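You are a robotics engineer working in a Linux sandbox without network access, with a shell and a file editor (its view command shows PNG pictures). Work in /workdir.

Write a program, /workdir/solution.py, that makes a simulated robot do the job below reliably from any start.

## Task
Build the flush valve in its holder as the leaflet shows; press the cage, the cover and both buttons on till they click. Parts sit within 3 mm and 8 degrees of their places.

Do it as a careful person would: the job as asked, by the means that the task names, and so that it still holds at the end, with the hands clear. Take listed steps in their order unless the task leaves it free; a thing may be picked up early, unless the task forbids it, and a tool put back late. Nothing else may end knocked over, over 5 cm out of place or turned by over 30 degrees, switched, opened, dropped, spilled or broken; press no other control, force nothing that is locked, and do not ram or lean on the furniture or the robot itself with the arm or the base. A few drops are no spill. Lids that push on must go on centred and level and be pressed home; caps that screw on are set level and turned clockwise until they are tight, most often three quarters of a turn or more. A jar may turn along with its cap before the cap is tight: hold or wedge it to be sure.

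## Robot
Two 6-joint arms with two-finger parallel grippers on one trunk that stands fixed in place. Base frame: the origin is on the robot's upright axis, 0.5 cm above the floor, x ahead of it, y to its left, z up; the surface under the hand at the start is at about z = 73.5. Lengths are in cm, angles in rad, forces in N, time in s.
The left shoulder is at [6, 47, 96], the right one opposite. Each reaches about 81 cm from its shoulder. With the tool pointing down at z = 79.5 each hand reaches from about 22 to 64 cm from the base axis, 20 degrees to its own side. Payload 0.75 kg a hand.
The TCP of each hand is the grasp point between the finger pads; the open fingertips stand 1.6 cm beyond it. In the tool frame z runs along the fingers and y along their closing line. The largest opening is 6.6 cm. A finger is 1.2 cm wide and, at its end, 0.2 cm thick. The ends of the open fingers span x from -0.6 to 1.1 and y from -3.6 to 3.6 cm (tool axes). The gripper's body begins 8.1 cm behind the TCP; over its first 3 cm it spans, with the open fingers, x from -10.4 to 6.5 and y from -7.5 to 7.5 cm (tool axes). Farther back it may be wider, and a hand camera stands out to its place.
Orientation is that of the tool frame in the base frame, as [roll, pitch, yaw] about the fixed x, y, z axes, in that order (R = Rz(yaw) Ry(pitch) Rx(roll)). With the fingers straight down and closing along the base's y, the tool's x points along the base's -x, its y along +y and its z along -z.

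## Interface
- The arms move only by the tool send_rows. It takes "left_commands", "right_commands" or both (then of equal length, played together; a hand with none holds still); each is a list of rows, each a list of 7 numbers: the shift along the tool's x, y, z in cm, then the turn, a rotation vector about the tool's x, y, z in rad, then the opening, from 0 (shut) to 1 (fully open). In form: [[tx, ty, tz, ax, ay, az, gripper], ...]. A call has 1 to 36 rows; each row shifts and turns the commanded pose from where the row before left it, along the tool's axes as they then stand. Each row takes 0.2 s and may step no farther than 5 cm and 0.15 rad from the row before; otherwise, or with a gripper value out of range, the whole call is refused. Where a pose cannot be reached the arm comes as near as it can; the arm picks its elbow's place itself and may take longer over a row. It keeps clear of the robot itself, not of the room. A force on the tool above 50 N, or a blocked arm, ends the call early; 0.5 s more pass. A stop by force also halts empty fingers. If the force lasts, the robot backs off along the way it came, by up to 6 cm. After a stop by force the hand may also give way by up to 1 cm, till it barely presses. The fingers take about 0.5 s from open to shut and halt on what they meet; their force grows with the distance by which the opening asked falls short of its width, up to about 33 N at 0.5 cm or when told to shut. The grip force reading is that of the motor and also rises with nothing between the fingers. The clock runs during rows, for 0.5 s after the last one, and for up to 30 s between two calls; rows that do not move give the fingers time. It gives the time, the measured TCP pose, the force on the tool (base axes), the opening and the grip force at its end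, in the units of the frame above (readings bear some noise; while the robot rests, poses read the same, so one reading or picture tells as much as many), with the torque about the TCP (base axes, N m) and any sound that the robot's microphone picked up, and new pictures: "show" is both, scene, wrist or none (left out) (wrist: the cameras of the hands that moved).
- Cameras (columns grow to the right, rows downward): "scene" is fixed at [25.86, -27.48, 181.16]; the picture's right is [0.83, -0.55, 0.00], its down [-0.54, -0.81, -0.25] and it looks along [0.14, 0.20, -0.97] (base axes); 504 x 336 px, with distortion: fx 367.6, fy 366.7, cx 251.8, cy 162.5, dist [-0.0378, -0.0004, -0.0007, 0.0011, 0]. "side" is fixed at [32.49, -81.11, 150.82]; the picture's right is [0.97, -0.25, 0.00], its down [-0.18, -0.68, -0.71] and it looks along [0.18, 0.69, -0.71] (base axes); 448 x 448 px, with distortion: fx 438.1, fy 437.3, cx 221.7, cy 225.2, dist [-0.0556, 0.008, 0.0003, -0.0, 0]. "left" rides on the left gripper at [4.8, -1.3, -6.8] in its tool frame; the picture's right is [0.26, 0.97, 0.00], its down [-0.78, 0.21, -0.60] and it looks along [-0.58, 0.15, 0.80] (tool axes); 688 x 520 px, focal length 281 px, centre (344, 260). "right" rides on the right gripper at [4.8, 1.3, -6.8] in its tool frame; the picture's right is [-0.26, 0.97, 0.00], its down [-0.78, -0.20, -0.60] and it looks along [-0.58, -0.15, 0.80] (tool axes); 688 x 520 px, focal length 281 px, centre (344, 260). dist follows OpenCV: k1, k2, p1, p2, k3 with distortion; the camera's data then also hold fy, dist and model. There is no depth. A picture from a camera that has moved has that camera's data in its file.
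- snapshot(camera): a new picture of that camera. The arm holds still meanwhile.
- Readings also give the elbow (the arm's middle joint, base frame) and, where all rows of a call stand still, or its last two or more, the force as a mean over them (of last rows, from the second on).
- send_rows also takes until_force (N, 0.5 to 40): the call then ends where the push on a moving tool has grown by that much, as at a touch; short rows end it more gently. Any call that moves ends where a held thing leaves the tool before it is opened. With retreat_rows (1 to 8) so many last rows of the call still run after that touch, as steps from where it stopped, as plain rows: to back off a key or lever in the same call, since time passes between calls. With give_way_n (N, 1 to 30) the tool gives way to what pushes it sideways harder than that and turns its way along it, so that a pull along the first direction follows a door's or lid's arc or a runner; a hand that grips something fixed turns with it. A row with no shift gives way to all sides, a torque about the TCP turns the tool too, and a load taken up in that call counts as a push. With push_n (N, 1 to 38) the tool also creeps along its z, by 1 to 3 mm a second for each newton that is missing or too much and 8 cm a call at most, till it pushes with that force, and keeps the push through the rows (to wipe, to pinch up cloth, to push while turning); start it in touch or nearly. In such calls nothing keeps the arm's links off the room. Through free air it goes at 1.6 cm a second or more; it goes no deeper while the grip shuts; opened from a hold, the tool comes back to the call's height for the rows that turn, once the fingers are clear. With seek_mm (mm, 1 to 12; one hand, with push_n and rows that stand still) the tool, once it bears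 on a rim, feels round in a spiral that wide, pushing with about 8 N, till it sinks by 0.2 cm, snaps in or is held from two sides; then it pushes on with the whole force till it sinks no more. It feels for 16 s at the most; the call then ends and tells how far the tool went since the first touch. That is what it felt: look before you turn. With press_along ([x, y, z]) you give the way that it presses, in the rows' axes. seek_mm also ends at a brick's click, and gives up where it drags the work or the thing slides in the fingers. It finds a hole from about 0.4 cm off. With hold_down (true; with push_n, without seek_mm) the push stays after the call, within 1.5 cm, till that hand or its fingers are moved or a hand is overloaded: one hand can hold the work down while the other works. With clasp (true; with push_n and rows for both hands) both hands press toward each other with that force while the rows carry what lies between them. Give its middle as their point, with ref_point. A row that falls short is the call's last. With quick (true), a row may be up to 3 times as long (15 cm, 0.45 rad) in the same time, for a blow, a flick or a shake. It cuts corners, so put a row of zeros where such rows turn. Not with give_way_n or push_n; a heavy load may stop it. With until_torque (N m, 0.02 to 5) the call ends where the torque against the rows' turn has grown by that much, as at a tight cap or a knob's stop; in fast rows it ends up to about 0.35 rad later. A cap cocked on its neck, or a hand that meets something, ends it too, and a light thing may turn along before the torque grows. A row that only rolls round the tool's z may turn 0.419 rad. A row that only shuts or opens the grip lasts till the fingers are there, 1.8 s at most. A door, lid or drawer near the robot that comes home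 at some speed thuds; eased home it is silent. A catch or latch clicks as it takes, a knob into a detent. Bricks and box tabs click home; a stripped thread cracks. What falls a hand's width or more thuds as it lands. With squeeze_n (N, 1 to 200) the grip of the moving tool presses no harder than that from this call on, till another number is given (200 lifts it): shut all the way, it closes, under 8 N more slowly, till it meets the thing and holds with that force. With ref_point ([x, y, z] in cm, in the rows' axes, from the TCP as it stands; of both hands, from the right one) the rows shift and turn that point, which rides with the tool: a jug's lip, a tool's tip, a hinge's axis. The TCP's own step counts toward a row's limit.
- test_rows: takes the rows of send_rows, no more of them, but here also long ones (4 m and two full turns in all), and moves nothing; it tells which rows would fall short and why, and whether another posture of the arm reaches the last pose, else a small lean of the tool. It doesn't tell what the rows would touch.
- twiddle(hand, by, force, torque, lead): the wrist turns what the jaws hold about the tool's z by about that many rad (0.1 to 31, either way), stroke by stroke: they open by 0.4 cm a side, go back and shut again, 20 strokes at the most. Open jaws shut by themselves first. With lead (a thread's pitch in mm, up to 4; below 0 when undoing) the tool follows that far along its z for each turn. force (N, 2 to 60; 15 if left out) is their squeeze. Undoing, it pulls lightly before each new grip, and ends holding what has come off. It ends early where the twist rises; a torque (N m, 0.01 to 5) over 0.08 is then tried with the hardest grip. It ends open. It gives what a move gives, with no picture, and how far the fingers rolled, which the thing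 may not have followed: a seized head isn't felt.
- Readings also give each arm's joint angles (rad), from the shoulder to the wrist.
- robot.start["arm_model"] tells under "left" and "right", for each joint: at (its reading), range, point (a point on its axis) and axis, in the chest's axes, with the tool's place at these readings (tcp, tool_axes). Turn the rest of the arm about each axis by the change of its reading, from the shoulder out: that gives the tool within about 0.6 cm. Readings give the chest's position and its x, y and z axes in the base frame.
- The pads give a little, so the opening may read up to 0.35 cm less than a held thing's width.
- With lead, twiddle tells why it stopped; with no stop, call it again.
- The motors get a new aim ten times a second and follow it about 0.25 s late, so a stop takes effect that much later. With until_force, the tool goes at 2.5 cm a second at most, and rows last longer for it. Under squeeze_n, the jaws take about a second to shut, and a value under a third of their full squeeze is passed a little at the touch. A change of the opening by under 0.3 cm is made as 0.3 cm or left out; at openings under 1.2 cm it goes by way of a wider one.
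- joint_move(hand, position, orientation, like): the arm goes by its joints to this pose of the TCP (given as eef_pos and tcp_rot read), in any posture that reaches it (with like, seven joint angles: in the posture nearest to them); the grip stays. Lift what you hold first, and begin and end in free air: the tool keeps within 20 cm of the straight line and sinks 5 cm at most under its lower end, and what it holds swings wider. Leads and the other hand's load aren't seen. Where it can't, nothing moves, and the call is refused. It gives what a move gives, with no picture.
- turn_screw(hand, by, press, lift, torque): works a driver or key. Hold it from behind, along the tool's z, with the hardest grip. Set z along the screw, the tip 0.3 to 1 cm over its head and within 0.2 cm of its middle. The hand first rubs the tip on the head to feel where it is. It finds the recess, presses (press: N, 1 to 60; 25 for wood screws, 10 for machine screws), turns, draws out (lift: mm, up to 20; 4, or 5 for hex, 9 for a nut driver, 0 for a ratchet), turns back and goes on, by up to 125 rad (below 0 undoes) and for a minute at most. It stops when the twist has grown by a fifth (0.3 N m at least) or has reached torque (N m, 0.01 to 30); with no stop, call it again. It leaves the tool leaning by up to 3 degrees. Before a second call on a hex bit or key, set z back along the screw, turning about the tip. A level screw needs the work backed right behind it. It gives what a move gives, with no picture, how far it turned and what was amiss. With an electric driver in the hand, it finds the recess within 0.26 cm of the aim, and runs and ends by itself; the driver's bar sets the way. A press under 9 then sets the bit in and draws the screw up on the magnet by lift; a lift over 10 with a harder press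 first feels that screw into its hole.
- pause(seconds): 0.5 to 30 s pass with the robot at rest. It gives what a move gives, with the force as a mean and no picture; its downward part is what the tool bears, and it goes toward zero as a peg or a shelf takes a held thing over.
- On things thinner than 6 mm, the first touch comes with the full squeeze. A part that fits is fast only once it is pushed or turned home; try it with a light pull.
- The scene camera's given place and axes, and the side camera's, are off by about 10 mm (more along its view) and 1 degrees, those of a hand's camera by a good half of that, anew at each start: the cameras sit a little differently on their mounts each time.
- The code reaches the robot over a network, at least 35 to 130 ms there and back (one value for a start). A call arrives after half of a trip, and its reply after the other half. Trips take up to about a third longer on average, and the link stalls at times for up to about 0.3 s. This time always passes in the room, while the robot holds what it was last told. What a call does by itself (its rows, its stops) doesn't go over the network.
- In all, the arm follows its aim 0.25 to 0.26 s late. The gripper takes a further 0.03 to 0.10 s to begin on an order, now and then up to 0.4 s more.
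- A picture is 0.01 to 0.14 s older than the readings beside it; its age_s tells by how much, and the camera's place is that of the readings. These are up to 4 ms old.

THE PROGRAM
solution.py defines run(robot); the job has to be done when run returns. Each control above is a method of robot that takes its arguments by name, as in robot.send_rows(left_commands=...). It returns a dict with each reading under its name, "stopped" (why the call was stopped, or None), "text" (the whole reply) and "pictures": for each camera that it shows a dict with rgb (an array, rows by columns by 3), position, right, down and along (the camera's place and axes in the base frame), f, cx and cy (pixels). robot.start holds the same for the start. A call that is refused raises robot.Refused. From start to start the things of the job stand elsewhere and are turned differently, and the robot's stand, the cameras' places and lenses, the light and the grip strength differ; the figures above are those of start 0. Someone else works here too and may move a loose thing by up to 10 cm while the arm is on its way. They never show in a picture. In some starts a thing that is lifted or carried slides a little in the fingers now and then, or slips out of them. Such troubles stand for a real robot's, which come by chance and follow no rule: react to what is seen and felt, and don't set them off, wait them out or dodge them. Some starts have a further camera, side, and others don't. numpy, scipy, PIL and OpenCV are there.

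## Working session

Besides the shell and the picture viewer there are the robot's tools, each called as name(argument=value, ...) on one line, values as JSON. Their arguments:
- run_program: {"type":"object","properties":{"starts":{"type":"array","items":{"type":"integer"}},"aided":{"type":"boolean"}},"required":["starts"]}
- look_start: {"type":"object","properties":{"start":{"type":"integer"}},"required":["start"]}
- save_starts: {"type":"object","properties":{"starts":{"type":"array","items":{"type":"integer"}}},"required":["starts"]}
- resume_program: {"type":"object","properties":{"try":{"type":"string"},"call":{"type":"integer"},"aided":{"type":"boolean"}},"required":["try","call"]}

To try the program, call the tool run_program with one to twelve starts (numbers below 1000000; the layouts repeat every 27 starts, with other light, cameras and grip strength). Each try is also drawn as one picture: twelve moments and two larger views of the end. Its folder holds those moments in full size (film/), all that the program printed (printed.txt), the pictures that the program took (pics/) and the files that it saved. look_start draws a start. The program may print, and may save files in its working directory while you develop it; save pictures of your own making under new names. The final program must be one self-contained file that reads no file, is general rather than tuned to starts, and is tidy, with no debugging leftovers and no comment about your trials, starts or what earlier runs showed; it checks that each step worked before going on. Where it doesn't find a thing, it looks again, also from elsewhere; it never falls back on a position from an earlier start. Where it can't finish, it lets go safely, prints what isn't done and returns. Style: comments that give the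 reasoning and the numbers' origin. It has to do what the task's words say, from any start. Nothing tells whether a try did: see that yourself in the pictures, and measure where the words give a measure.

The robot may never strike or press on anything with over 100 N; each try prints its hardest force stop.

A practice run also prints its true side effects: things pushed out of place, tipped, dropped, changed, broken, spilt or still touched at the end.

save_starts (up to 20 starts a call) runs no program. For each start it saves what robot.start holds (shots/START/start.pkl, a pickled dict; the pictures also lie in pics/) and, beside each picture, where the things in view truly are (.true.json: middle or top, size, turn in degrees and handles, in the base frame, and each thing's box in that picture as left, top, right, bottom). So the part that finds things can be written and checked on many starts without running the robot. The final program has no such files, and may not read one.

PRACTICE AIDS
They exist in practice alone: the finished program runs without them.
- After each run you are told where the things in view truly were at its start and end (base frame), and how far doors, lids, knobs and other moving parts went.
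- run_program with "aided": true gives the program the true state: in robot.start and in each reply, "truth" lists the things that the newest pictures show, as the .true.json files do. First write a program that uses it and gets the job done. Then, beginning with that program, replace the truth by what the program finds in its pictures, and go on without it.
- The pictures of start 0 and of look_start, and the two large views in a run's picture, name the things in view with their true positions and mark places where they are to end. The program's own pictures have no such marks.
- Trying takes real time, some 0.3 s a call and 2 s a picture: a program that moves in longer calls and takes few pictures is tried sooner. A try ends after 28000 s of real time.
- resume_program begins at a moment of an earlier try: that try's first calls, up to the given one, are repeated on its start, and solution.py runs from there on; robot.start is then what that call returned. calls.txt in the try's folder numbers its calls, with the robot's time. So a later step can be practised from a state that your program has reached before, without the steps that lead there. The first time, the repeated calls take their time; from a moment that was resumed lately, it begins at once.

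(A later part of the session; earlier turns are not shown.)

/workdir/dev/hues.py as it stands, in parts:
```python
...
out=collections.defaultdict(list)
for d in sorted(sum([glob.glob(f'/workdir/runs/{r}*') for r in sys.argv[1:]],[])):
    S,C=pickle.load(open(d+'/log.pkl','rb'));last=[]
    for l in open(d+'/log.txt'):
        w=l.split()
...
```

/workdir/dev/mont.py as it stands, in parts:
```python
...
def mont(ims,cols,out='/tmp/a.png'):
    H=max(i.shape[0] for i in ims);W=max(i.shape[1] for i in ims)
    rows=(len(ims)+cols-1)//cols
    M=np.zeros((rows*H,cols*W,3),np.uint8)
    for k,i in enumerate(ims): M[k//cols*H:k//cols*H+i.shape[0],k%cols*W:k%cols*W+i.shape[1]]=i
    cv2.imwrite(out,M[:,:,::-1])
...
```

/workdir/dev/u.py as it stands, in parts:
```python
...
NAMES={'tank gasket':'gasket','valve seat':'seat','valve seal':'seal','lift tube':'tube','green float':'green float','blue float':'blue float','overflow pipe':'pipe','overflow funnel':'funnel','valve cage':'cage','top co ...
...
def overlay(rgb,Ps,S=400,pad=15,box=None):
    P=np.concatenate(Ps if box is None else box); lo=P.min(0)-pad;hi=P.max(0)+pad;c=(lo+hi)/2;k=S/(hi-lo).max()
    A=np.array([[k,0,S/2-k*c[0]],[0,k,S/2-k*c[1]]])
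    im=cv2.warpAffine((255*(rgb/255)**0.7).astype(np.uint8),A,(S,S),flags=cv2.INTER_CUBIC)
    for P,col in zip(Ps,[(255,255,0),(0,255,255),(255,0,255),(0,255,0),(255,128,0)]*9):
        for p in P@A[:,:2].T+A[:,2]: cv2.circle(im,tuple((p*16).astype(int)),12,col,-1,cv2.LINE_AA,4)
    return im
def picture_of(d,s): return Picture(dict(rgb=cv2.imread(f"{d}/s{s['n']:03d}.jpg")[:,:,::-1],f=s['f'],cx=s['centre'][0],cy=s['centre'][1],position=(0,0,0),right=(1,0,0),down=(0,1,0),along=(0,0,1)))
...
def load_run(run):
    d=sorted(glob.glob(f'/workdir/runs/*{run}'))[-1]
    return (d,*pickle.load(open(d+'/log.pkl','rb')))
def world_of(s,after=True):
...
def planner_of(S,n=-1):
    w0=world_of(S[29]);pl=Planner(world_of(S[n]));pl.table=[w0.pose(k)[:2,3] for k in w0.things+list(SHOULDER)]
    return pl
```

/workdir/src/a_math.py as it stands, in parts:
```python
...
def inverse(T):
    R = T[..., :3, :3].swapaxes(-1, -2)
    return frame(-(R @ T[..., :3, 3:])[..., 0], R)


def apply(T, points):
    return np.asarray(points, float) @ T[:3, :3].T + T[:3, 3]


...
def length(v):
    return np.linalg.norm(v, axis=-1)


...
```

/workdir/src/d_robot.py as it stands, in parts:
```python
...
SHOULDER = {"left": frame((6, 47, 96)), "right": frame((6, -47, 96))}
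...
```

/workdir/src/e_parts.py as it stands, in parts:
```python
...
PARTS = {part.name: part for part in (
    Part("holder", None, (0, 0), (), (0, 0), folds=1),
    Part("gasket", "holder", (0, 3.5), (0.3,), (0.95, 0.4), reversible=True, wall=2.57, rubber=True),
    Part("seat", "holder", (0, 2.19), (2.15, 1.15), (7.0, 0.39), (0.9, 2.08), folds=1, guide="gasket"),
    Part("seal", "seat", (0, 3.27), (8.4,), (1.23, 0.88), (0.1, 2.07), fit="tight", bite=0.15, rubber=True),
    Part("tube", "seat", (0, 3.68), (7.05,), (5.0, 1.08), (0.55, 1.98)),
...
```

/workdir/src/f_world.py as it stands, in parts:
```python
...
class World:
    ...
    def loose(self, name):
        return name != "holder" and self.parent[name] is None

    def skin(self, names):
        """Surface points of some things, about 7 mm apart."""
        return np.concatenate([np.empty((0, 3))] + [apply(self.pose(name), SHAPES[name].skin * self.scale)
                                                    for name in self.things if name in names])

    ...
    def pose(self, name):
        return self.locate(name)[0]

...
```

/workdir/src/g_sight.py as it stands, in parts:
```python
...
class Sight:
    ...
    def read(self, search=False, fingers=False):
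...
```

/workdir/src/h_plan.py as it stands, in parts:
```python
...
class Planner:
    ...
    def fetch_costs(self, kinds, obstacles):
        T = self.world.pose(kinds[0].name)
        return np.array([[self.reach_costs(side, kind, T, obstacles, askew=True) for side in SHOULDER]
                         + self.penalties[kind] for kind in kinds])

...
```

```bash
cd /workdir && W=130 dev/lg 049_start483 0 2000 '^[0-9]+ (#|settle|sink|aim)' | sed -n '/== small button/,$p' | cut -c1-120 | head -70
```

```text
589 == small button
589 plan small button right tilt 0 stops 1 costs 0.00 4.52
595 gap 3.23 expected 3.29 33.00
597 in hand change [0.4 -0.4 0.1 -2.1 -1.7 0.7] 3.23
600 in hand change [-0.3 0.4 -1.2 1.6 1.4 -0.8] 3.23
605 plan small button left tilt 40 stops 0 costs 0.02 2.50
612 gap 3.23 expected 3.29 33.20
614 in hand change [-0.3 0.1 -0.1 -0.9 1.3 -0.9] 3.23
614 travel room 1.05 3.37 1.05
616 DROP small button [-1.5 4.3 34.3 0.1 -0. 0.1]
617 !! {'heard': 'thud'}
619 SETBACK small button it has left the fingers
624 choose 4 [2 3 1 0] [5.1 5.1 5. 4.6]
624 choose 132 [18 123 17 122] [7.8 7.7 7.6 7.5]
624 placed [8. 6.] [-16.2 -1.3 -0.7 -5. -7. -1.6]
624 plan small button left tilt -30 stops 0 costs 11.25 3.81
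632 gap 3.28 expected 3.29 33.10
634 refit in hand 0.50 1.76
634 in hand change [-1.2 0.6 -0.4 2.5 4.6 2.2] 3.28
635 travel room 1.02 1.38 1.02
638 error [-0. 0.4 32.9 0.3 0.2 -0. ] [0.1 0.8 34.7 1.7 -0.4 0.3]
644 error [1.1 0.7 21.4 0.2 -0.3 0.1] [1.2 0.3 21.8 0.8 0.4 -0.2]
652 in hand change [-0.7 0.3 0.1 0.8 2. -0.6] 3.26
653 error [4.6 2. 21.7 0.4 -0.6 0.1] [4.7 2.2 22.7 0.9 1.1 -0.6]
658 in hand change [-1.2 0.1 -0.1 0.3 1.4 -0.2] 3.26
659 error [-0.1 1.5 22.5 0.6 -0.2 -0. ] [-0.6 1.3 21.8 0.7 0.7 -0.3]
667 in hand change [-1. 0.2 0.5 0.4 2.1 -0.7] 3.26
668 error [4.5 2.7 22.2 0.6 -0.7 0. ] [4.1 2.5 22.3 0.5 1.1 -0.8]
673 in hand change [-0.8 -0. -0.1 0.2 1.3 0. ] 3.25
674 error [0.3 1.7 22.1 0.2 -0.3 0.1] [0.3 1.4 22.5 0. 0.7 0.1]
682 in hand change [-0.6 0.3 0.3 1.5 0.3 0.1] 3.25
683 error [2.8 1.7 22.5 0.9 -0.4 -0.3] [2.9 1.8 22.3 2.1 -0.4 -0.4]
688 in hand change [-0.7 -0.1 -0.1 -0.1 1.4 -0.2] 3.25
689 error [0.9 2.6 22.9 0.5 -0.3 -0. ] [0.7 2.2 22.8 0.3 0.7 -0.2]
697 in hand change [-0.3 -0.7 -1.1 -1.5 1.9 -0.8] 3.25
698 error [2.1 1.7 22.9 0.7 -0.7 0.1] [2.4 1.3 22.7 -0.6 0.7 -0.6]
704 error [1.5 -0.1 22.1 -0.5 -0.3 0.1] [1.4 -0.2 22.6 -0.7 0.1 0.2]
713 error [5.2 1.2 22.6 0.2 -0.7 -0.2] [5.4 1.1 22.6 -0.3 -0.1 -1. ]
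719 error [1.4 2.8 21.9 0.7 -0.4 -0.1] [1.1 2.5 22.3 0.5 -0.1 -0.2]
728 error [1.3 0.5 22.4 0.9 0.1 -0.5] [1.1 0.6 22.6 0.5 -0.5 -0.6]
740 error [0.4 1.8 22.2 0.5 -0.3 -0.2] [0.5 1.4 22.4 -0.1 -0.4 -0.1]
746 error [0. -0.3 22.3 0.3 0.1 -0.1] [0.1 -0.5 22.6 0.5 0.6 -0.3]
755 error [4. 1.4 22.5 0.6 -0.6 0.1] [3.8 1. 22.7 -0.2 0.1 -0.4]
761 error [1.8 -0.5 22.8 0.3 -0.4 -0.1] [1.5 -0.8 22.6 0.1 -0.6 -0.1]
770 error [2.7 0.1 23. 0.3 -0.6 -0.1] [3.2 -0.2 22.9 -0.3 -1.2 -0.4]
770 SETBACK small button it doesn't go in
772 travel room 1.04 1.04 3.87
773 !! {'stopped': 'stopped in row 18 (left hand): the force on the tool passed its limit at 50 N (the readings are from
773 SETBACK small button the left arm fell short (stopped in row 18 (left hand): the force on the tool passed its limit 
775 !! {'stopped': 'stopped in row 6 (left hand): the force on the tool passed its limit at 51 N (the readings are from 
775 SETBACK small button the left arm fell short (stopped in row 6 (left hand): the force on the tool passed its limit a
777 !! {'stopped': 'stopped in row 6 (left hand): the force on the tool passed its limit at 52 N (the readings are from 
777 SETBACK small button the left arm fell short (stopped in row 6 (left hand): the force on the tool passed its limit a
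779 !! {'stopped': 'stopped in row 6 (left hand): the force on the tool passed its limit at 59 N (the readings are from 
779 SETBACK small button the left arm fell short (stopped in row 6 (left hand): the force on the tool passed its limit a
781 !! {'stopped': 'stopped in row 6 (left hand): the force on the tool passed its limit at 63 N (the readings are from 
781 SETBACK small button the left arm fell short (stopped in row 6 (left hand): the force on the tool passed its limit a
783 !! {'stopped': 'stopped in row 6 (left hand): the force on the tool passed its limit at 62 N (the readings are from 
783 SETBACK small button the left arm fell short (stopped in row 6 (left hand): the force on the tool passed its limit a
784 !! {'heard': 'pop'}
785 !! {'stopped': 'stopped in row 6 (left hand): the force on the tool passed its limit at 66 N (the readings are from 
785 SETBACK small button the left arm fell short (stopped in row 6 (left hand): the force on the tool passed its limit a
788 in hand change [-0. -0.5 1.5 -0.7 1. 0.2] 3.25
797 plan small button left tilt 45 stops 0 costs 0.10 2.81
799 moved True [0. 0. 0. -0. 0. -0.]
801 within small button 1.05 [40.8 14.8 1.4] 180.00
801 confirm small button 179.60 0.73 small button 90.00 0.87
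801 found [('small button', 1.05)] missing set() 4.48
801 plan small button left tilt 95 stops 1 costs 0.05 6.48
803 confirm small button 89.59 0.48 small button 180.00 0.79
```

View /workdir/runs/049_start483/film.png

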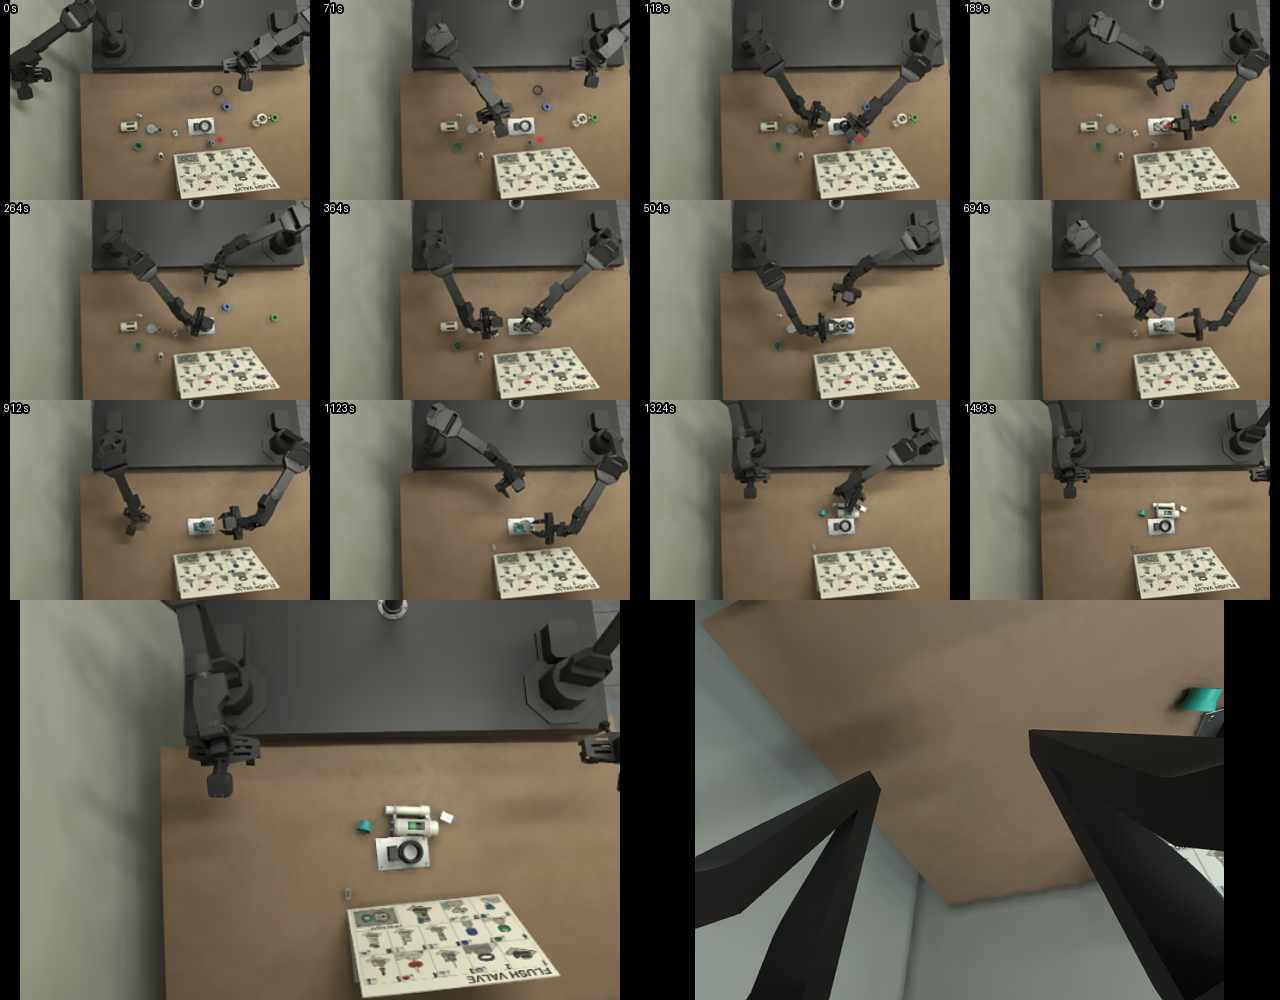

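```bash
cd /workdir && sed -n 35,186p src/h_plan.py; sed -n 252,300p src/h_plan.py
```

```text
def place_of(world, part):
    """Where a part belongs, going by where its host has come to sit, or is going to."""
    if world.loose(part.host):
        return place_of(world, PARTS[part.host]) @ frame(part.place * world.scale)
    T = world.pose(part.host) @ frame(part.place * world.scale)
    if part.host == "cage":
        # The cage has no direction of its own.
        T = T @ frame(R=rot_z(yaw_of(inverse(T) @ world.pose("seat"))))
    if part.host == "pipe":
        # A pipe that stands too high counts against the funnel, and is pressed home along with it.
        T = raised(T, -misfit(world, PARTS["pipe"])[2])
    return T


def misfit(world, part):
    """Shift and turn from a part's place to where it is."""
    T = world.pose(part.name)
    return offset(part.turned_like(place_of(world, part), T), T)


class Planner:
    def __init__(self, world):
        self.world = world
        self.table = []
        self.penalties = collections.defaultdict(lambda: np.zeros((len(SHOULDER), *TILTS.shape)))

    def shun(self, move):
        """Makes a grip that failed, and those like it, dearer for the next plan."""
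        unlike = np.hypot(wrap(AZIMUTHS - AZIMUTHS[move.grip]) / 2, wrap(TILTS - TILTS[move.grip])) / (12 * DEG)
        self.penalties[move.kind][list(SHOULDER).index(move.side)] += np.exp(-unlike ** 2)

    def obstacles(self, without=()):
        """Surface points of the things that aren't in a hand."""
        world = self.world
        return world.skin([name for name in PARTS if name not in without and world.parent[name] not in SHOULDER])

    def arm_points(self, side):
        return np.concatenate([apply(T, shape.skin) for name, (shape, T, _) in self.world.solids().items()
                               if name.startswith(side) or self.world.parent.get(name) == side]
                              + [apply(self.world.pose(side), hand_shapes(WIDEST)[2].corners)])

    def bodies(self, side, q):
        """The shapes of hand and forearm, each with its poses at a stack of joint angles."""
        links = [self.world.pose(side + " shoulder") @ F for F in joint_frames(q + self.world.value[side + " offsets"])]
        return (hand_shapes(WIDEST)[2], links[5]), (LINK, links[2])

    def arm_room(self, side, q, points):
        return np.min([shape.distance(poses, points) for shape, poses in self.bodies(side, q)], 0)

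    def arm_gaps(self, side, goal):
        """How far an arm stays from the other one, at each step of the direct way to some joint angles."""
        return self.arm_room(side, np.linspace(self.world.joints[side], goal, 15), self.arm_points(OTHER[side]))

    def body_room(self, side, tools, hand):
        """The hand must clear the robot's body both truly and by the readings, which the robot goes by."""
        return np.minimum(body_room(inverse(self.world.pose("robot")) @ tools, hand),
                          body_room(SHOULDER[side] @ tool_at(self.world.joints_for(side, tools)), hand))

    def grips(self, part):
        """The tool in the part's frame, for each azimuth and tilt."""
        scale, axes = self.world.scale, leaning(AZIMUTHS, TILTS, part.slant)
        return frame(part.grip_points * scale, axes) @ frame(part.aside * scale - PAD)

    def opening(self, half_width):
        return min(2 * half_width * self.world.scale + SPARE, WIDEST)

    @functools.lru_cache(maxsize=None)
    def grip_costs(self, part):
        """Infinite where anything but the pads would touch the part."""
        costs, grips = np.full(AZIMUTHS.shape, np.inf), self.grips(part)
        for half_width in np.unique(part.half_widths):
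            these = part.half_widths == half_width
            hand = hand_shapes(2 * half_width * self.world.scale + 0.6)[2]
            costs[these] = np.where(hand.distance(grips[these], part.shape.skin * self.world.scale) > 0.22, 0, np.inf)
        # What is right before the hand's lens runs out of the picture, and is placed poorly.
        from_lens = KDTree(part.shape.skin * self.world.scale).query((grips @ frame(LENS))[..., :3, 3])[0]
        return costs + part.cocking + 2 * crowding(from_lens, 1.5, 5)

    def reach_costs(self, side, part, pose, obstacles=None, heights=(0.0,), push=0, askew=False):
        """The cost of each grip on a part at a pose, and at heights above it.

        push is a force that the joints must have room to aim for; askew allows grips that aren't square to the part.
        """
        tools = pose @ self.grips(part)
        q = [self.world.joints_for(side, T) for T in (tools, raised(tools, heights[-1]), backed_off(tools))]
        costs = self.grip_costs(part) + np.max(strain(np.array(q)), 0)
        if push:
            costs += crowding(HIGHEST[1] - (q[0] - push * levers(q[0]) / STIFFNESS)[..., 1], 2 * DEG, 6 * DEG)
        costs += 3 * part.askew + part.half_widths if askew else np.where(part.askew, np.inf, 0)
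        # With the camera on top the hand hides the work from the other one.
        costs += 0.5 * (tools[..., 2, 0] > 0.2)
        # Pads that close on a slant set a round part rolling when they lose it.
        costs += 4 * tools[..., 2, 1] ** 2
        for half_width in np.unique(part.half_widths):
            hand = hand_shapes(self.opening(half_width))[2]
            these = (part.half_widths == half_width) & np.isfinite(costs)
            # Only the fingertips may come close to the table; the grip is then taken a little higher.
            room, tips = lowest(tools[these], hand.corners), hand.corners[:, 2] > 1
            costs[these] += 0.3 * crowding(room[:, tips].min(-1), -0.1, 0.3) + crowding(room[:, ~tips].min(-1), 0.8, 3)
            these &= np.isfinite(costs)
            costs[these] += 2 * crowding(np.min([self.body_room(side, backed_off(tools[these], share), hand)
                                                 for share in (0, 0.6, 1.2)], 0), 0.4, 2)
            these &= np.isfinite(costs)
            if obstacles is not None and these.any():
                near = obstacles[length(obstacles - pose[:3, 3]) < 26]
                shut = hand_shapes(2 * half_width * self.world.scale)[2]
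                room = ([shut.distance(raised(tools[these], h), near) for h in heights]
                        + [hand.distance(backed_off(raised(tools[these], heights[0]), s), near) for s in (0, 0.4, 1)])
                costs[these] += 2.5 * crowding(np.min(room, 0), 0, 2.5) + 12 * crowding(np.min(room, 0), 0, 0.4)
                if push:
                    # Fingers that come to rest on a neighbour take the push off the part.
                    costs[these] += 1.5 * (shut.distance(raised(tools[these], -0.25), near) < 0)
        return costs

    def free_spots(self, part):
        """Roomy places on the table to set a part down: near either arm, and between them."""
        spots = np.stack(np.meshgrid(np.arange(26, 56, 2.0), np.arange(-40, 41, 2.0)), -1).reshape(-1, 2)
        known = ConvexHull(self.table).equations
        spots = spots[np.max(spots @ known[:, :2].T + known[:, 2], 1) < 0]
        others = self.obstacles((part.name,))[::3, :2]
        room = np.array([length(others - spot).min() for spot in spots])
        room -= length((part.shape.skin - part.shape.middle)[:, :2]).max()
        picks = {int(np.argmax(np.minimum(room, 7) - 0.25 * length(spots - wish) - 99 * (room < 2)))
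                 for wish in ((30, 0), (36, 12), (36, -12), (38, 26), (38, -26))}
        return spots[[k for k in picks if room[k] >= 2]]

    def fetch_costs(self, kinds, obstacles):
        T = self.world.pose(kinds[0].name)
        return np.array([[self.reach_costs(side, kind, T, obstacles, askew=True) for side in SHOULDER]
                         + self.penalties[kind] for kind in kinds])

    def shadowed(self, part):
        """Whether the growing valve will make a loose part much harder to reach than it is now."""
        world, earlier = self.world, STEPS[:STEPS.index(part)]
        valve = np.concatenate([apply(place_of(world, p), p.shape.skin * world.scale) for p in earlier])
        # Its points are scattered by 8 mm, as the survey may be some millimetres off.
        valve += 0.8 * rot_z(np.arange(len(valve)))[:, 0]
        later = self.fetch_costs([part], np.r_[valve, self.obstacles([p.name for p in (part, *earlier)])]).min()
        worth = later - 2 * REGRIP
        return worth > 0 and self.fetch_costs([part, *part.makeshifts], self.obstacles((part.name,))).min() < worth

    def fetch(self, part):
        """A grip that only brings a part nearer and turns it toward upright; where that ends is left open."""
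        kinds = [part, *part.makeshifts]
        costs = self.fetch_costs(kinds, self.obstacles((part.name,)))
        # Near the table the tool tilts 45 degrees either way; the rest of a grip's tilt stays with the part.
        costs += 15 * np.maximum(np.abs(TILTS - 5 * DEG) - 45 * DEG, 0)
        k, side, *grip = np.unravel_index(costs.argmin(), costs.shape)
        note("plan", part.name, side, "askew", k, AZIMUTHS[tuple(grip)] / DEG, "tilt", TILTS[tuple(grip)] / DEG, costs.min((1, 2, 3)))  #DEV
        move = Move(list(SHOULDER)[side], kinds[k], tuple(grip), None, False, False)
        return move if np.isfinite(costs.min()) else None

    def next_press(self, part):
        """The hand, and its pose, for pressing on the top of a part where it stands."""
        T, obstacles, kind = self.world.pose(part.name), self.obstacles((part.name,)), part.from_above
        costs = self.penalties[kind] + [self.reach_costs(side, kind, T, obstacles, push=HARDEST_PUSH)
                                        for side in SHOULDER]
        side, *grip = np.unravel_index(costs.argmin(), costs.shape)
        note("plan press", part.name, side, TILTS[tuple(grip)] / DEG, costs.min((1, 2)))  #DEV
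        return Move(list(SHOULDER)[side], kind, tuple(grip), T, True, True) if np.isfinite(costs.min()) else None

    def refuge(self, side, part):
        """Where over the table a hand can let go of its part, so that it comes to rest as upright as can be."""
        world, hand = self.world, hand_shapes(self.world.gap[side] + SPARE)[2]
        grip, leans = inverse(world.value[part.name]), np.arange(-180, 180, 2.5) * DEG
        # The part leans round the pads' closing line.
        turns = rot_y(leans) @ rot_z(np.arctan2(grip[0, 1], grip[1, 1]))
        poses = np.array([part.resting(R, np.zeros(2), world.scale) for R in turns])
        # Let go, it tips on as long as that lowers its centre of mass; 5 degrees are kept in hand.
        level = lowest(poses, part.shape.skin.mean(0)[None] * world.scale)[:, 0]
        ends = np.arange(len(leans))
        for _ in leans:
            ends = (ends + np.argmin([level.take(ends + k, mode="wrap") for k in (-1, 0, 1)], 0) - 1) % len(leans)
        tilt = np.max([np.roll(np.abs(leans[ends]), k) for k in (-2, 0, 2)], 0)
        drop = np.maximum(0.9 - lowest(poses @ grip, hand.corners[hand.corners[:, 2] < 1]).min(-1), 0)
        drop = np.maximum(drop, 0.1 - lowest(poses @ grip, hand.corners).min(-1))
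        fall = drop + level - level[ends]
        # Hard parts would bounce from higher up.
        gentle = (drop < 2 + 2 * part.rubber) & (fall < 5 + part.rubber)
        costs = np.where(gentle, 3 * tilt + 0.7 * fall + 0.3 * np.abs(leans), np.inf)
        best = np.argsort(costs)[:np.isfinite(costs).sum()]
        places = np.array([frame((*spot, 0), rot_z(yaw))
                           for spot in self.free_spots(part) for yaw in np.arange(24) * 15 * DEG])
        for k in best:
            options = places @ raised(poses[k], drop[k])
            tools = options @ grip
            room = np.minimum(hand.distance(tools, self.obstacles()),
                              self.body_room(side, backed_off(tools, 0.5), hand) - 2)
            effort = strain(world.joints_for(side, tools)) + crowding(room, 0.4, 2.5)
            if effort.min() < 2:
                return options[effort.argmin()]
        return None

    def vantage(self, side, point, ray, distances, slopes, busy=(), watched=None):
        """A tool pose from which the hand's camera sees a point along one of its rays.

        slopes are the tool's tilts to try, in degrees; busy are poses that the other hand will take.
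        """
        world = self.world
        slopes = np.multiply(slopes, DEG)
        bearing = np.arctan2(*(point - world.pose(side + " shoulder")[:3, 3])[1::-1])
```

```bash
cd /workdir && sed -n 75,95p src/i_arm.py; cat dev/why.py; grep -n "^def strain" -A22 src/d_robot.py; grep -n "^LOW\|^HIGH\|^RANGE\|^LIMIT\|^JOINT" -A1 src/d_robot.py
```

```text
    def play(self, aims, **options):
        """Sends one row for each set of joint aims."""
        aims = np.clip(aims, *AIM_RANGE)
        for first in range(0, len(aims), 36):
            poses = tool_at(np.vstack([self.aim, aims[first:first + 36]]))
            rows = [[*offset(A, B).tolist(), self.opening] for A, B in zip(poses, poses[1:])]
            self.read(self.robot.send_rows(**{self.side + "_commands": rows}, **options))
            self.aim = aims[first:first + 36][-1]
            if self.reply["stopped"] or "out of reach" in self.reply["text"]:
                # A stop puts the commands of both arms back to where they stand.
                for arm in self.arms.values():
                    arm.forget_aim()
                self.lost |= "left the tool" in str(self.reply["stopped"])
                raise Setback(f"the {self.side} arm fell short ({self.reply['stopped'] or 'out of reach'})")

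    def drive(self, path, pace):
        """Goes through joint aims at up to pace cm a row, easing in and out."""
        path = np.vstack([self.aim, path])
        knots = np.linspace(0, len(path) - 1, 4 * len(path))
        path = np.transpose([np.interp(knots, np.arange(len(path)), joint) for joint in path.T])
        poses = tool_at(path)
# why.py RUN part n...: the guesses of a close search
from u import *
import g_sight
g_sight.note=lambda *a:print('  note',*[np.round(x,2) if isinstance(x,(float,np.ndarray)) else x for x in a])
d,S,C=load_run(sys.argv[1]);N=sys.argv[2]
_rec=Sight.recognise
def recognise(self, guesses, names):
    others, found = self.solids(names), []
    for score, name, T in guesses:
        fit = self.guess(name, T, self.world.footing(PARTS[name], T, 0.3, 12 * DEG), others)
        P=T@nudge(fit.step)
        found.append((round(0.5 * score + fit.merit,2),name,round(score,2),round(fit.merit,2),round(fit.support,2),round(fit.amount),round(tilt_of(T)/DEG),round(tilt_of(P)/DEG),str(P[:3,3].round(1))))
    for f in sorted(found)[::-1][:3]: print('   ',*f)
    print('    --',len(guesses))
    return _rec(self,guesses,names)
Sight.recognise=recognise
for n in map(int,sys.argv[3:]):
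    s=S[n];w=world_of(s,False);w.missing.add(N)
    sg=Sight(w,picture_of(d,s),s['camera'].split()[0]);t=time.time();print(n,w.missing)
    sg.read();print('  ',[(int(b.sum()),bool(wh),np.median(sg.ground[1][b],0).round()[:2],round(float(sg.oddness(PARTS[N],b)),2)) for b,h,wh in sg.blobs([x for x in w.things if x in sg.seen or not w.loose(x)])]);sg.search(True);print('  ',w.missing,round(time.time()-t))
76:def strain(q):
77-    """How awkward a posture is: 0 when easy, about 1 for each joint at a limit, infinite beyond."""
78-    room = np.minimum(q - LOWEST, HIGHEST - q) / (np.array([10, 5, 25, 90, 25, 50]) * DEG)
79-    return np.where(room.min(-1) < 0, np.inf, np.sum(np.maximum(1 - room, 0) ** 2, -1))
80-
81-
82-def body_room(poses, shape):
83-    """How far a solid stays from the deck and the shoulders, for poses in the base frame."""
84-    room = np.full(len(poses), 9.0)
85-    near = (poses[:, 0, :3] @ shape.corners.T).min(1) + poses[:, 0, 3] < DECK[0] + 4
86-    x, y, z = (poses[near, :3, :3] @ shape.skin.T + poses[near, :3, 3:]).transpose(1, 0, 2)
87-    axis = SHOULDER["left"][:2, 3]
88-    room[near] = np.minimum(np.maximum(x - DECK[0], z - DECK[1]),
89-                            np.hypot(x - axis[0], np.abs(y) - axis[1]) - COLUMN).min(1)
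90-    return room
91-
92-
93-def leaning(azimuth, tilt, slant=0.0):
94-    """The tool's axes, the fingers tilted from straight down to an azimuth, their closing line on a slant.
95-
96-    With a positive tilt the hand's camera is underneath.
97-    """
98-    return rot_z(azimuth) @ rot_x(slant) @ rot_y(-tilt) @ DOWN
12:JOINT_AXES = (2, 1, 1, 2, 1, 2)
13-# The elbow stays 20 degrees short of straight and the wrist 12 degrees, since
--
15:LOWEST = np.array([-2.0, -1.7, CRANK + 20 * DEG, -2.95, 12 * DEG, -2.95])
16:HIGHEST = np.array([2.0, 1.2, 2.9, 2.95, 2.1, 2.95])
17-# A motor's aim may lie beyond these, up to the joint's true end.
```

```bash
cd /workdir && cat > dev/nogrip.py <<'EOF'
from u import *
import h_plan
h_plan.note=lambda *a:None
CASES=[('049_start471','blue float'),('049_start480','seal'),('049_start482','pipe'),('049_start485','big button'),('049_start489','funnel')]
if __name__=='__main__':
  ims=[]
  for run,name in CASES:
    d,S,C=load_run(run);pl=planner_of(S);w=pl.world;part=PARTS[name];T=w.pose(name)
    H=inverse(w.pose('holder'))
    mid=apply(T,part.shape.middle*w.scale)
    print(run,name,'at',mid.round(1),'holder frame',apply(H,mid).round(1),'axis',(H@T)[:3,2],'dist',[round(length((mid-s[:3,3])[:2]),1) for s in SHOULDER.values()],name in w.missing,w.parent[name])
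    kinds=[part,*part.makeshifts]
    for tag,ob in (('none',None),('valve',w.skin([n for n in PARTS if n!=name and (n=='holder' or not w.loose(n))])),('loose',w.skin([n for n in w.things if n!=name and n!='holder' and w.loose(n)]))):
        print('   ',tag,pl.fetch_costs(kinds,ob).min((2,3)).ravel())
    s=[s for s in S if name in s['pix']][-1]
    ims.append(overlay(picture_of(d,s).rgb,[s['pix'][name]],330,pad=70))
  mont(ims,5)
EOF
dev/py dev/nogrip.py
```

```text
049_start471 blue float at [57.6  6.9  1.3] holder frame [1.5 6.4 1.3] axis [-0.  0.  1.] dist [np.float64(65.3), np.float64(74.6)] False None
    none [2.08  inf 8.64  inf 8.65  inf]
    valve [inf inf inf inf inf inf]
    loose [2.08  inf 8.64  inf 8.65  inf]
049_start480 seal at [62.5  2.4  0.6] holder frame [ 6.3 12.1  0.6] axis [ 0.01 -0.   -1.  ] dist [np.float64(71.9), np.float64(75.1)] False None
    none [13.43   inf   inf   inf   inf   inf]
    valve [inf inf inf inf inf inf]
    loose [14.84   inf   inf   inf   inf   inf]
049_start482 pipe at [52.1 13.   8.8] holder frame [0.4 1.  8.8] axis [-0.81  0.39  0.43] dist [np.float64(57.2), np.float64(75.7)] False seat
    none [1.41 3.66 7.59 9.47 7.66 9.97]
    valve [inf inf inf inf inf inf]
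    loose [1.41 3.66 7.59 9.47 7.66 9.97]
049_start485 big button at [46.9  2.7 14.5] holder frame [ 0.4 -0.1 14.5] axis [0.08 1.   0.05] dist [np.float64(60.3), np.float64(64.3)] False seat
    none [1.16 1.16 7.45 7.96 7.46 7.46]
    valve [inf inf inf inf inf inf]
    loose [1.16 1.16 7.45 7.96 7.46 7.46]
049_start489 funnel at [63.9  1.3  1.7] holder frame [ 4.9 10.9  1.7] axis [-0.5  -0.85  0.18] dist [np.float64(73.8), np.float64(75.3)] False None
    none [3.43  inf 9.67  inf 9.46  inf]
    valve [inf inf inf inf inf inf]
    loose [3.43  inf 9.67  inf 9.46  inf]
```

View /tmp/a.png

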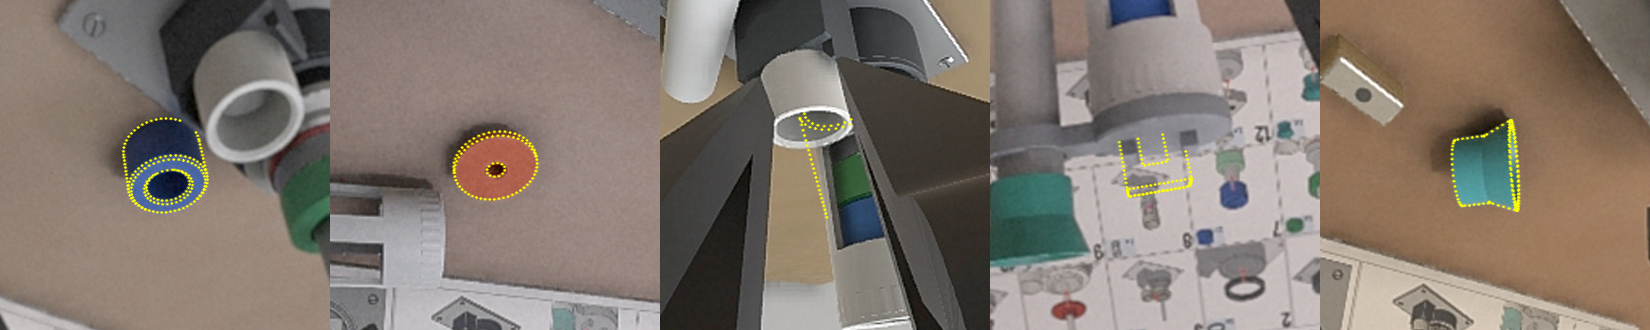

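```bash
cd /workdir && cat > dev/askews.py <<'EOF'
from u import *
import re
for d in sorted(sum([glob.glob(f'/workdir/runs/{r}*') for r in sys.argv[1:]],[])):
    if not os.path.exists(d+'/log.txt'): continue
    L=open(d+'/log.txt').read().split('\n');S=None;last=[];ask=False
    for l in L:
        w=l.split()
        if len(w)<2: continue
        if w[1]=='==': part=' '.join(w[2:])
        if w[1].startswith('#'): last.append(int(w[1][1:]));ask=False
        if w[1]=='choose' and (w[2] in('132',) or len(w)>50 or w[2].isdigit() and int(w[2])>50): ask=True
        if w[1]=='placed' and part in PARTS:
            v=list(map(float,re.sub(r'[\[\]]',' ',l).split()[2:]))
            if ask:
                if S is None: S,C=pickle.load(open(d+'/log.pkl','rb'))
                tr={NAMES.get(k,k):t for k,t in S[min(last[-1]+6,len(S)-1) if 0 else last[-1]]['truth'].items()}
                t=np.array(tr[part]['centre'])-tr['gasket']['centre'] if part in tr else None
                print(d[-12:].replace('_start',' '),part,last[-2],v[:2],np.round(v[2:]).astype(int),'true',np.round(t,1) if t is not None else '')
EOF
dev/py dev/askews.py 049 047 046 045 044 043 042 041 | cut -c1-130
```

```text
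041 416 seat 85 [7.5, 8.0] [10 -3  2 -2 -9  0] true [-14.2   2.1   1.7]
041 417 seat 59 [7.2, 7.8] [-12  -5   2  -4   9   0] true [-14.5  13.    1.6]
041 420 seat 59 [6.8, 8.6] [ 9  5  2  4 -8  0] true [-12.4  -3.1   1.6]
041 422 seat 76 [8.0, 7.3] [  3 -13   3 -11  -3   0] true [-19.7   4.6   1.6]
042 426 seat 70 [8.1, 7.6] [-10  -9   3  -8   7   0] true [-14.9 -12.4   1.6]
042 427 gasket 36 [7.1, 0.0] [ -3  -1  -1  12 -34   4] true [0. 0. 0.]
042 427 gasket 40 [3.2, 5.3] [-3 -8 -2 -1 -2  0] true [0. 0. 0.]
042 429 seat 59 [8.4, 8.4] [-8 10  3  8  7  0] true [-16.1   1.5   1.7]
045 435 seal 71 [7.5, 7.4] [ 0 -3 77 54  6 -3] true [-0.1 -0.1  9.3]
047 463 seat 62 [7.4, 8.3] [-10   3   2   2   7   0] true [-17.4  16.1   1.8]
049 471 green float 99 [7.5, 6.3] [ -1   2  53 -32 -42 -13] true [-0.3  0.9  8.9]
049 471 blue float 117 [1.3, 2.4] [-23  28  28   1   3   0] true [ 6.5 -1.1 -2.3]
049 480 seal 63 [2.4, 2.9] [ -3  -6  85 -66  -2  -1] true [11.9 -6.8 -2.9]
049 481 green float 101 [5.5, 4.6] [-13  -6  50  -4  83   4] true [ 5.4  8.2 -2.8]
049 481 green float 105 [1.7, 2.0] [-4 -6  3 16 -3  0] true [ 5.4  8.2 -2.8]
049 482 seal 67 [8.6, 8.3] [ 2 -1 76 32 28 -8] true [ 0.1 -0.1  9.3]
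049 482 cage 120 [1.4, 6.7] [ 2  0  1  0 -3 10] true [0.  0.  5.4]
049 482 pipe 152 [3.9, 9.3] [  3  10  18  41  50 -20] true [ 1.1 -8.6 -1.9]
049 483 cover 152 [7.9, 6.6] [  2   0   9   1 -19  -3] true [ 0.2 -1.7 11.9]
049 483 funnel 170 [0.8, 1.6] [ 0  0 33  0  0  0] true [-28.3   6.2  -2. ]
049 483 small button 214 [8.0, 6.0] [-16  -1  -1  -5  -7  -2] true [ 8.7 -8.6  0.9]
049 484 seal 68 [8.3, 8.6] [ 2  0 77 -8 29  2] true [0.2 0.1 9.5]
049 485 seal 68 [1.3, 8.0] [ -1   3  76 -16  20   3] true [ 0.1 -0.1  9.5]
049 485 big button 181 [4.6, 6.8] [-12   6   1  86   0  -2] true [ 5.8  4.9 -2.8]
049 486 gasket 33 [8.6, 6.8] [-12  10   3   8  10  -1] true [0. 0. 0.]
049 486 seal 68 [1.3, 1.2] [ -2   0 111  -2   0   0] true [20.1  7.7 -2.3]
049 486 seal 97 [3.1, 4.1] [-1  2 -5  5  3  0] true [20.1  7.7 -2.3]
049 487 big button 158 [7.6, 6.7] [ 6  5  4  0 28  0] true [ 0.4  0.  11.9]
049 488 seal 67 [4.1, 1.3] [ -2  -2 110  -1  -1   0] true [-0.2 -4.7  3.6]
049 488 seal 95 [3.6, 4.1] [-2  2 54 -1 -6  0] true [-0.2 -4.7  3.6]
049 489 cover 155 [7.1, 4.4] [  6   2   8   9 -21  -2] true [-0.2 -2.1 11.6]
049 489 funnel 177 [1.3, 1.5] [ 0  0 37  1  1  0] true [10.4 -5.9 -2. ]
049 490 cage 104 [8.1, 1.3] [ -1   0  60   5 -38  -4] true [-2.9 -0.4 10.5]
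```

```bash
cd /workdir && sed -n 28,167p src/b_shape.py
```

```text
class Shape:
    """A union of turned profiles and convex blocks.

    A profile is (x of its upright axis, corners (r, z) counter-clockwise).
    """

    def __init__(self, colour, profiles=(), blocks=(), spacing=0.25, shiny=False):
        self.colour = np.log(np.array(colour, float))
        self.shiny = shiny
        self.spacing = spacing
        creases, walls, segments, planes = [], [], [], []
        for x0, corners in profiles:
            a = np.array(corners, float)
            b = np.roll(a, -1, 0)
            normal = unit(np.c_[b[:, 1] - a[:, 1], a[:, 0] - b[:, 0]])
            for k, (r, z) in enumerate(a):
                if r > 0 or b[k, 0] > 0:
                    segments.append((x0, r, z, *b[k], *normal[k]))
                    count = int(abs(b[k, 1] - z) / spacing + 0.37)
                    walls += [(x0, *(a[k] + (b[k] - a[k]) * (i + 0.5) / count), *normal[k])
                              for i in range(count)]
                if r > 0:
                    count = max(12, int(2 * np.pi * r / spacing))
                    angle = (np.arange(count) + 0.5 * k) * 2 * np.pi / count
                    out = np.c_[np.cos(angle), np.sin(angle), 0 * angle]
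                    creases.append(np.stack(
                        [out * r + (x0, 0, z), np.cross(UP, out)]
                        + [out * n[0] + UP * n[1] for n in (normal[k - 1], normal[k])], 1))
        for v in blocks:
            normal = unit(np.array([np.cross(v[c] - v[a], v[d] - v[b]) for a, b, c, d in BLOCK_FACES]))
            middle = v[np.array(BLOCK_FACES)].mean(1)
            normal *= np.sign(np.sum(normal * (middle - v.mean(0)), 1))[:, None]
            planes.append(np.c_[normal, np.sum(normal * middle, 1)])
            for a, b, i, j in BLOCK_EDGES:
                count = int(length(v[b] - v[a]) / spacing + 0.37)
                rows = np.tile([v[a], unit(v[b] - v[a]), normal[i], normal[j]], (count, 1, 1))
                rows[:, 0] += np.outer((np.arange(count) + 0.5) / max(count, 1), v[b] - v[a])
                creases.append(rows)
        # Each crease sample holds its point, its direction and both faces' normals.
        self.creases = np.concatenate(creases)
        self.walls = np.array(walls).reshape(-1, 5)
        self.segments = np.array(segments).reshape(-1, 7)
        self.planes = np.array(planes).reshape(-1, 6, 4)
        self.corners = np.array(blocks).reshape(-1, 3)
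        self.points = self.creases[:, 0]
        self.middle = (self.points.min(0) + self.points.max(0)) / 2
        self.radius = length(self.points - self.middle).max() + spacing
        self.height = self.points[:, 2].max()

    def skin(self):
        """Points on the edges, the turned walls and the blocks' faces, for keeping clear of the solid."""
        x0, r, z = self.walls.T[:3, :, None]
        angle = np.arange(24) * 15 * DEG
        walls = np.stack([x0 + r * np.cos(angle), r * np.sin(angle), z + 0 * angle], -1)
        faces = [np.linspace(*np.linspace((a, d), (b, c), int(length(b - a) / 1.5) + 2, axis=1),
                             int(length(d - a) / 1.5) + 2)[1:-1, 1:-1]
                 for a, b, c, d in self.corners.reshape(-1, 8, 3)[:, BLOCK_FACES].reshape(-1, 4, 3)]
        points = np.concatenate([p.reshape(-1, 3) for p in (self.points, walls, *faces)])
        # Of the points in each 7 mm cube, the outermost is kept.
        points = points[np.argsort(-length(points - self.middle))]
        return points[np.unique(np.round(points / 0.7), axis=0, return_index=True)[1]]

    def distance(self, poses, points):
        """For each pose of this solid's blocks, the least distance of the points (below 0: inside).

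        The farthest face plane of a block stands for the distance, which errs on the safe side.
        """
        points = np.c_[points, np.ones(len(points))].T.astype(np.float32)
        planes = self.planes.transpose(1, 0, 2).reshape(-1, 4) * (1, 1, 1, -1)
        return np.array([(moved @ points).reshape(6, -1).max(0).min(initial=99)
                         for moved in (planes @ inverse(poses)).astype(np.float32)])

    def edges(self, eye):
        """Points, directions and outward normals of creases and outlines, and which face the eye."""
        point, along, n1, n2 = self.creases.transpose(1, 0, 2)
        front1, front2 = (np.sum(n * (eye - point), 1) > 0 for n in (n1, n2))
        found = [(point, along, n1 * front1[:, None] + n2 * front2[:, None], front1 | front2)]
        # A turned wall's outline lies where its normal is square to the line of sight.
        x0, r, z, nr, nz = self.walls.T
        cosine = (r - nz / nr * (eye[2] - z)) / (np.hypot(eye[0] - x0, eye[1]) + 1e-9)
        for side in (-1, 1):
            angle = np.arctan2(eye[1], eye[0] - x0) + side * np.arccos(np.clip(cosine, -1, 1))
            c, s = np.cos(angle), np.sin(angle)
            found.append((np.c_[x0 + r * c, r * s, z], np.c_[-nz * c, -nz * s, nr],
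                          np.c_[nr * c, nr * s, nz], (np.abs(cosine) < 0.98) & (nr > 0)))
        return [np.concatenate(column) for column in zip(*found)]

    def cast(self, eye, rays):
        """How far along each ray (in its own lengths) it meets the solid, and the normal there."""
        reach, normal = np.full(len(rays), np.inf), np.zeros((len(rays), 3))
        to_middle = self.middle - eye
        near = np.flatnonzero(to_middle @ to_middle - np.maximum(unit(rays) @ to_middle, 0) ** 2
                              < self.radius ** 2)
        for cast, faces in ((self._cast_turned, self.segments), (self._cast_blocks, self.planes)):
            if len(near) and len(faces):
                with np.errstate(divide="ignore", invalid="ignore"):
                    t, n = cast(eye, rays[near])
                closer = t < reach[near]
                reach[near[closer]], normal[near[closer]] = t[closer], n[closer]
        return reach, normal

    def _cast_turned(self, eye, rays):
        dx, dy, dz = np.ascontiguousarray(rays.T)
        flat = dx * dx + dy * dy
        best, which = np.full(len(rays), np.inf), np.zeros(len(rays), int)
        for k, (x0, r0, z0, r1, z1, nr, nz) in enumerate(self.segments):
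            ex, ey, ez = eye[0] - x0, eye[1], eye[2]
            b, c = ex * dx + ey * dy, ex * ex + ey * ey
            if abs(nr) < 1e-6:
                if nz * (ez - z0) <= 0:
                    continue
                t = (z0 - ez) / dz
                square = (flat * t + 2 * b) * t + c
                within = (square - r0 * r0) * (square - r1 * r1) <= 0
            else:
                slope = (r1 - r0) / (z1 - z0)
                r_eye = r0 + slope * (ez - z0)
                a, b = flat - (slope * dz) ** 2, b - r_eye * slope * dz
                # Of the cone's two roots, the one where the ray enters the material.
                t = (-b - np.sign(nr) * np.sqrt(b * b - a * (c - r_eye * r_eye))) / a
                z = ez + t * dz
                within = (z - z0) * (z - z1) <= 0
            hit = within & (t > 0) & (t < best)
            best[hit], which[hit] = t[hit], k
        x0, nr, nz = self.segments[which][:, [0, 5, 6]].T
        out = unit(np.c_[eye[0] - x0 + best * dx, eye[1] + best * dy])
        return best, np.c_[out * nr[:, None], nz]

    def _cast_blocks(self, eye, rays):
        best, normal = np.full(len(rays), np.inf), np.zeros((len(rays), 3))
        for planes in self.planes:
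            slope = planes[:, :3] @ rays.T
            t = (planes[:, 3] - planes[:, :3] @ eye)[:, None] / slope
            entries = np.where(slope < 0, t, -np.inf)
            entry = entries.max(0)
            hit = (entry > 0) & (entry < np.where(slope >= 0, t, np.inf).min(0)) & (entry < best)
            best[hit], normal[hit] = entry[hit], planes[entries[:, hit].argmax(0), :3]
        return best, normal
```

```bash
cd /workdir && for f in runs/0[234]*/printed.txt; do if grep -q "Not fitted" $f; then echo "$(dirname $f | cut -c6-) $(grep -c 'on purpose\|DROP' $f) $(grep -c 'left the tool' $f) | $(grep -B1 'Not fitted' $f | head -1 | cut -c1-70)"; fi; done | tail -48
```

```text
020_start84 0 1 | cage: no grip reaches it
020_start86 0 0 | seal: it is nowhere to be seen
020_start88 0 1 | seal: the right arm fell short (out of reach)
020_start91 0 1 | big button: it doesn't go in
020_start94 0 0 | seal: it is nowhere to be seen
021_start108 2 0 | seal: the right arm can't reach there
021_start109 4 0 | big button: dropped on purpose
021_start112 2 0 | blue float: dropped on purpose
022_start116 0 0 | Stopped: the holder is nowhere to be seen
023_start139 0 0 | cage: it is nowhere to be seen
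024_start120 0 0 | pipe: 3.4342832620224657 is not a number from 0 to 1
024_start139 0 0 | cage: 2.7448233714336374 is not a number from 0 to 1
024_start147 0 0 | pipe: 3.4391809061311394 is not a number from 0 to 1
025_start162 0 0 | seal: it is nowhere to be seen
026_start175 0 0 | Not fitted: cage, pipe, cover, funnel, big button, small button
028_start200 1 0 | seat: it is nowhere to be seen
028_start202 2 0 | green float: it is nowhere to be seen
028_start216 1 1 | seal: it has left the fingers
028_start222 4 0 | pipe: it is nowhere to be seen
029_start220 1 0 | seat: the left arm's way is blocked
030_start243 0 2 | funnel: the right arm fell short (stopped in row 2 (right hand): the h
031_start229 0 0 | big button: it is nowhere to be seen
031_start243 0 1 | cage: it is nowhere to be seen
032_start229 0 0 | seal: it has turned too far in the fingers
032_start243 0 2 | pipe: it isn't between the fingers
032_start251 0 0 | Not fitted: pipe, cover, funnel, big button, small button
032_start253 0 0 | Not fitted: pipe, cover, funnel, big button, small button
032_start254 0 0 | Not fitted: pipe, cover, funnel, big button, small button
032_start255 0 0 | Not fitted: pipe, cover, funnel, big button, small button
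034_start298 0 3 | small button: no grip reaches it
036_start23 0 0 | big button: no grip reaches it
039_start400 0 1 | seal: it is nowhere to be seen
040_start406 2 0 | seat: it is nowhere to be seen
040_start408 0 0 | seat: it doesn't go in
042_start426 2 0 | cover: on purpose
044_start432 0 0 | cage: it has left the fingers
044_start435 0 0 | DEAF big button
047_start457 0 0 | cover: it seems to have locked a little off its place
048_start471 0 1 | seal: it is nowhere to be seen
049_start471 2 0 | blue float: no grip reaches it
049_start480 1 0 | seal: no grip reaches it
049_start482 3 0 | pipe: no grip reaches it
049_start483 4 0 | small button: it doesn't show clearly
049_start485 4 1 | big button: no grip reaches it
049_start486 2 0 | seal: it is nowhere to be seen
049_start488 1 0 | seal: it is nowhere to be seen
049_start489 4 0 | funnel: no grip reaches it
```

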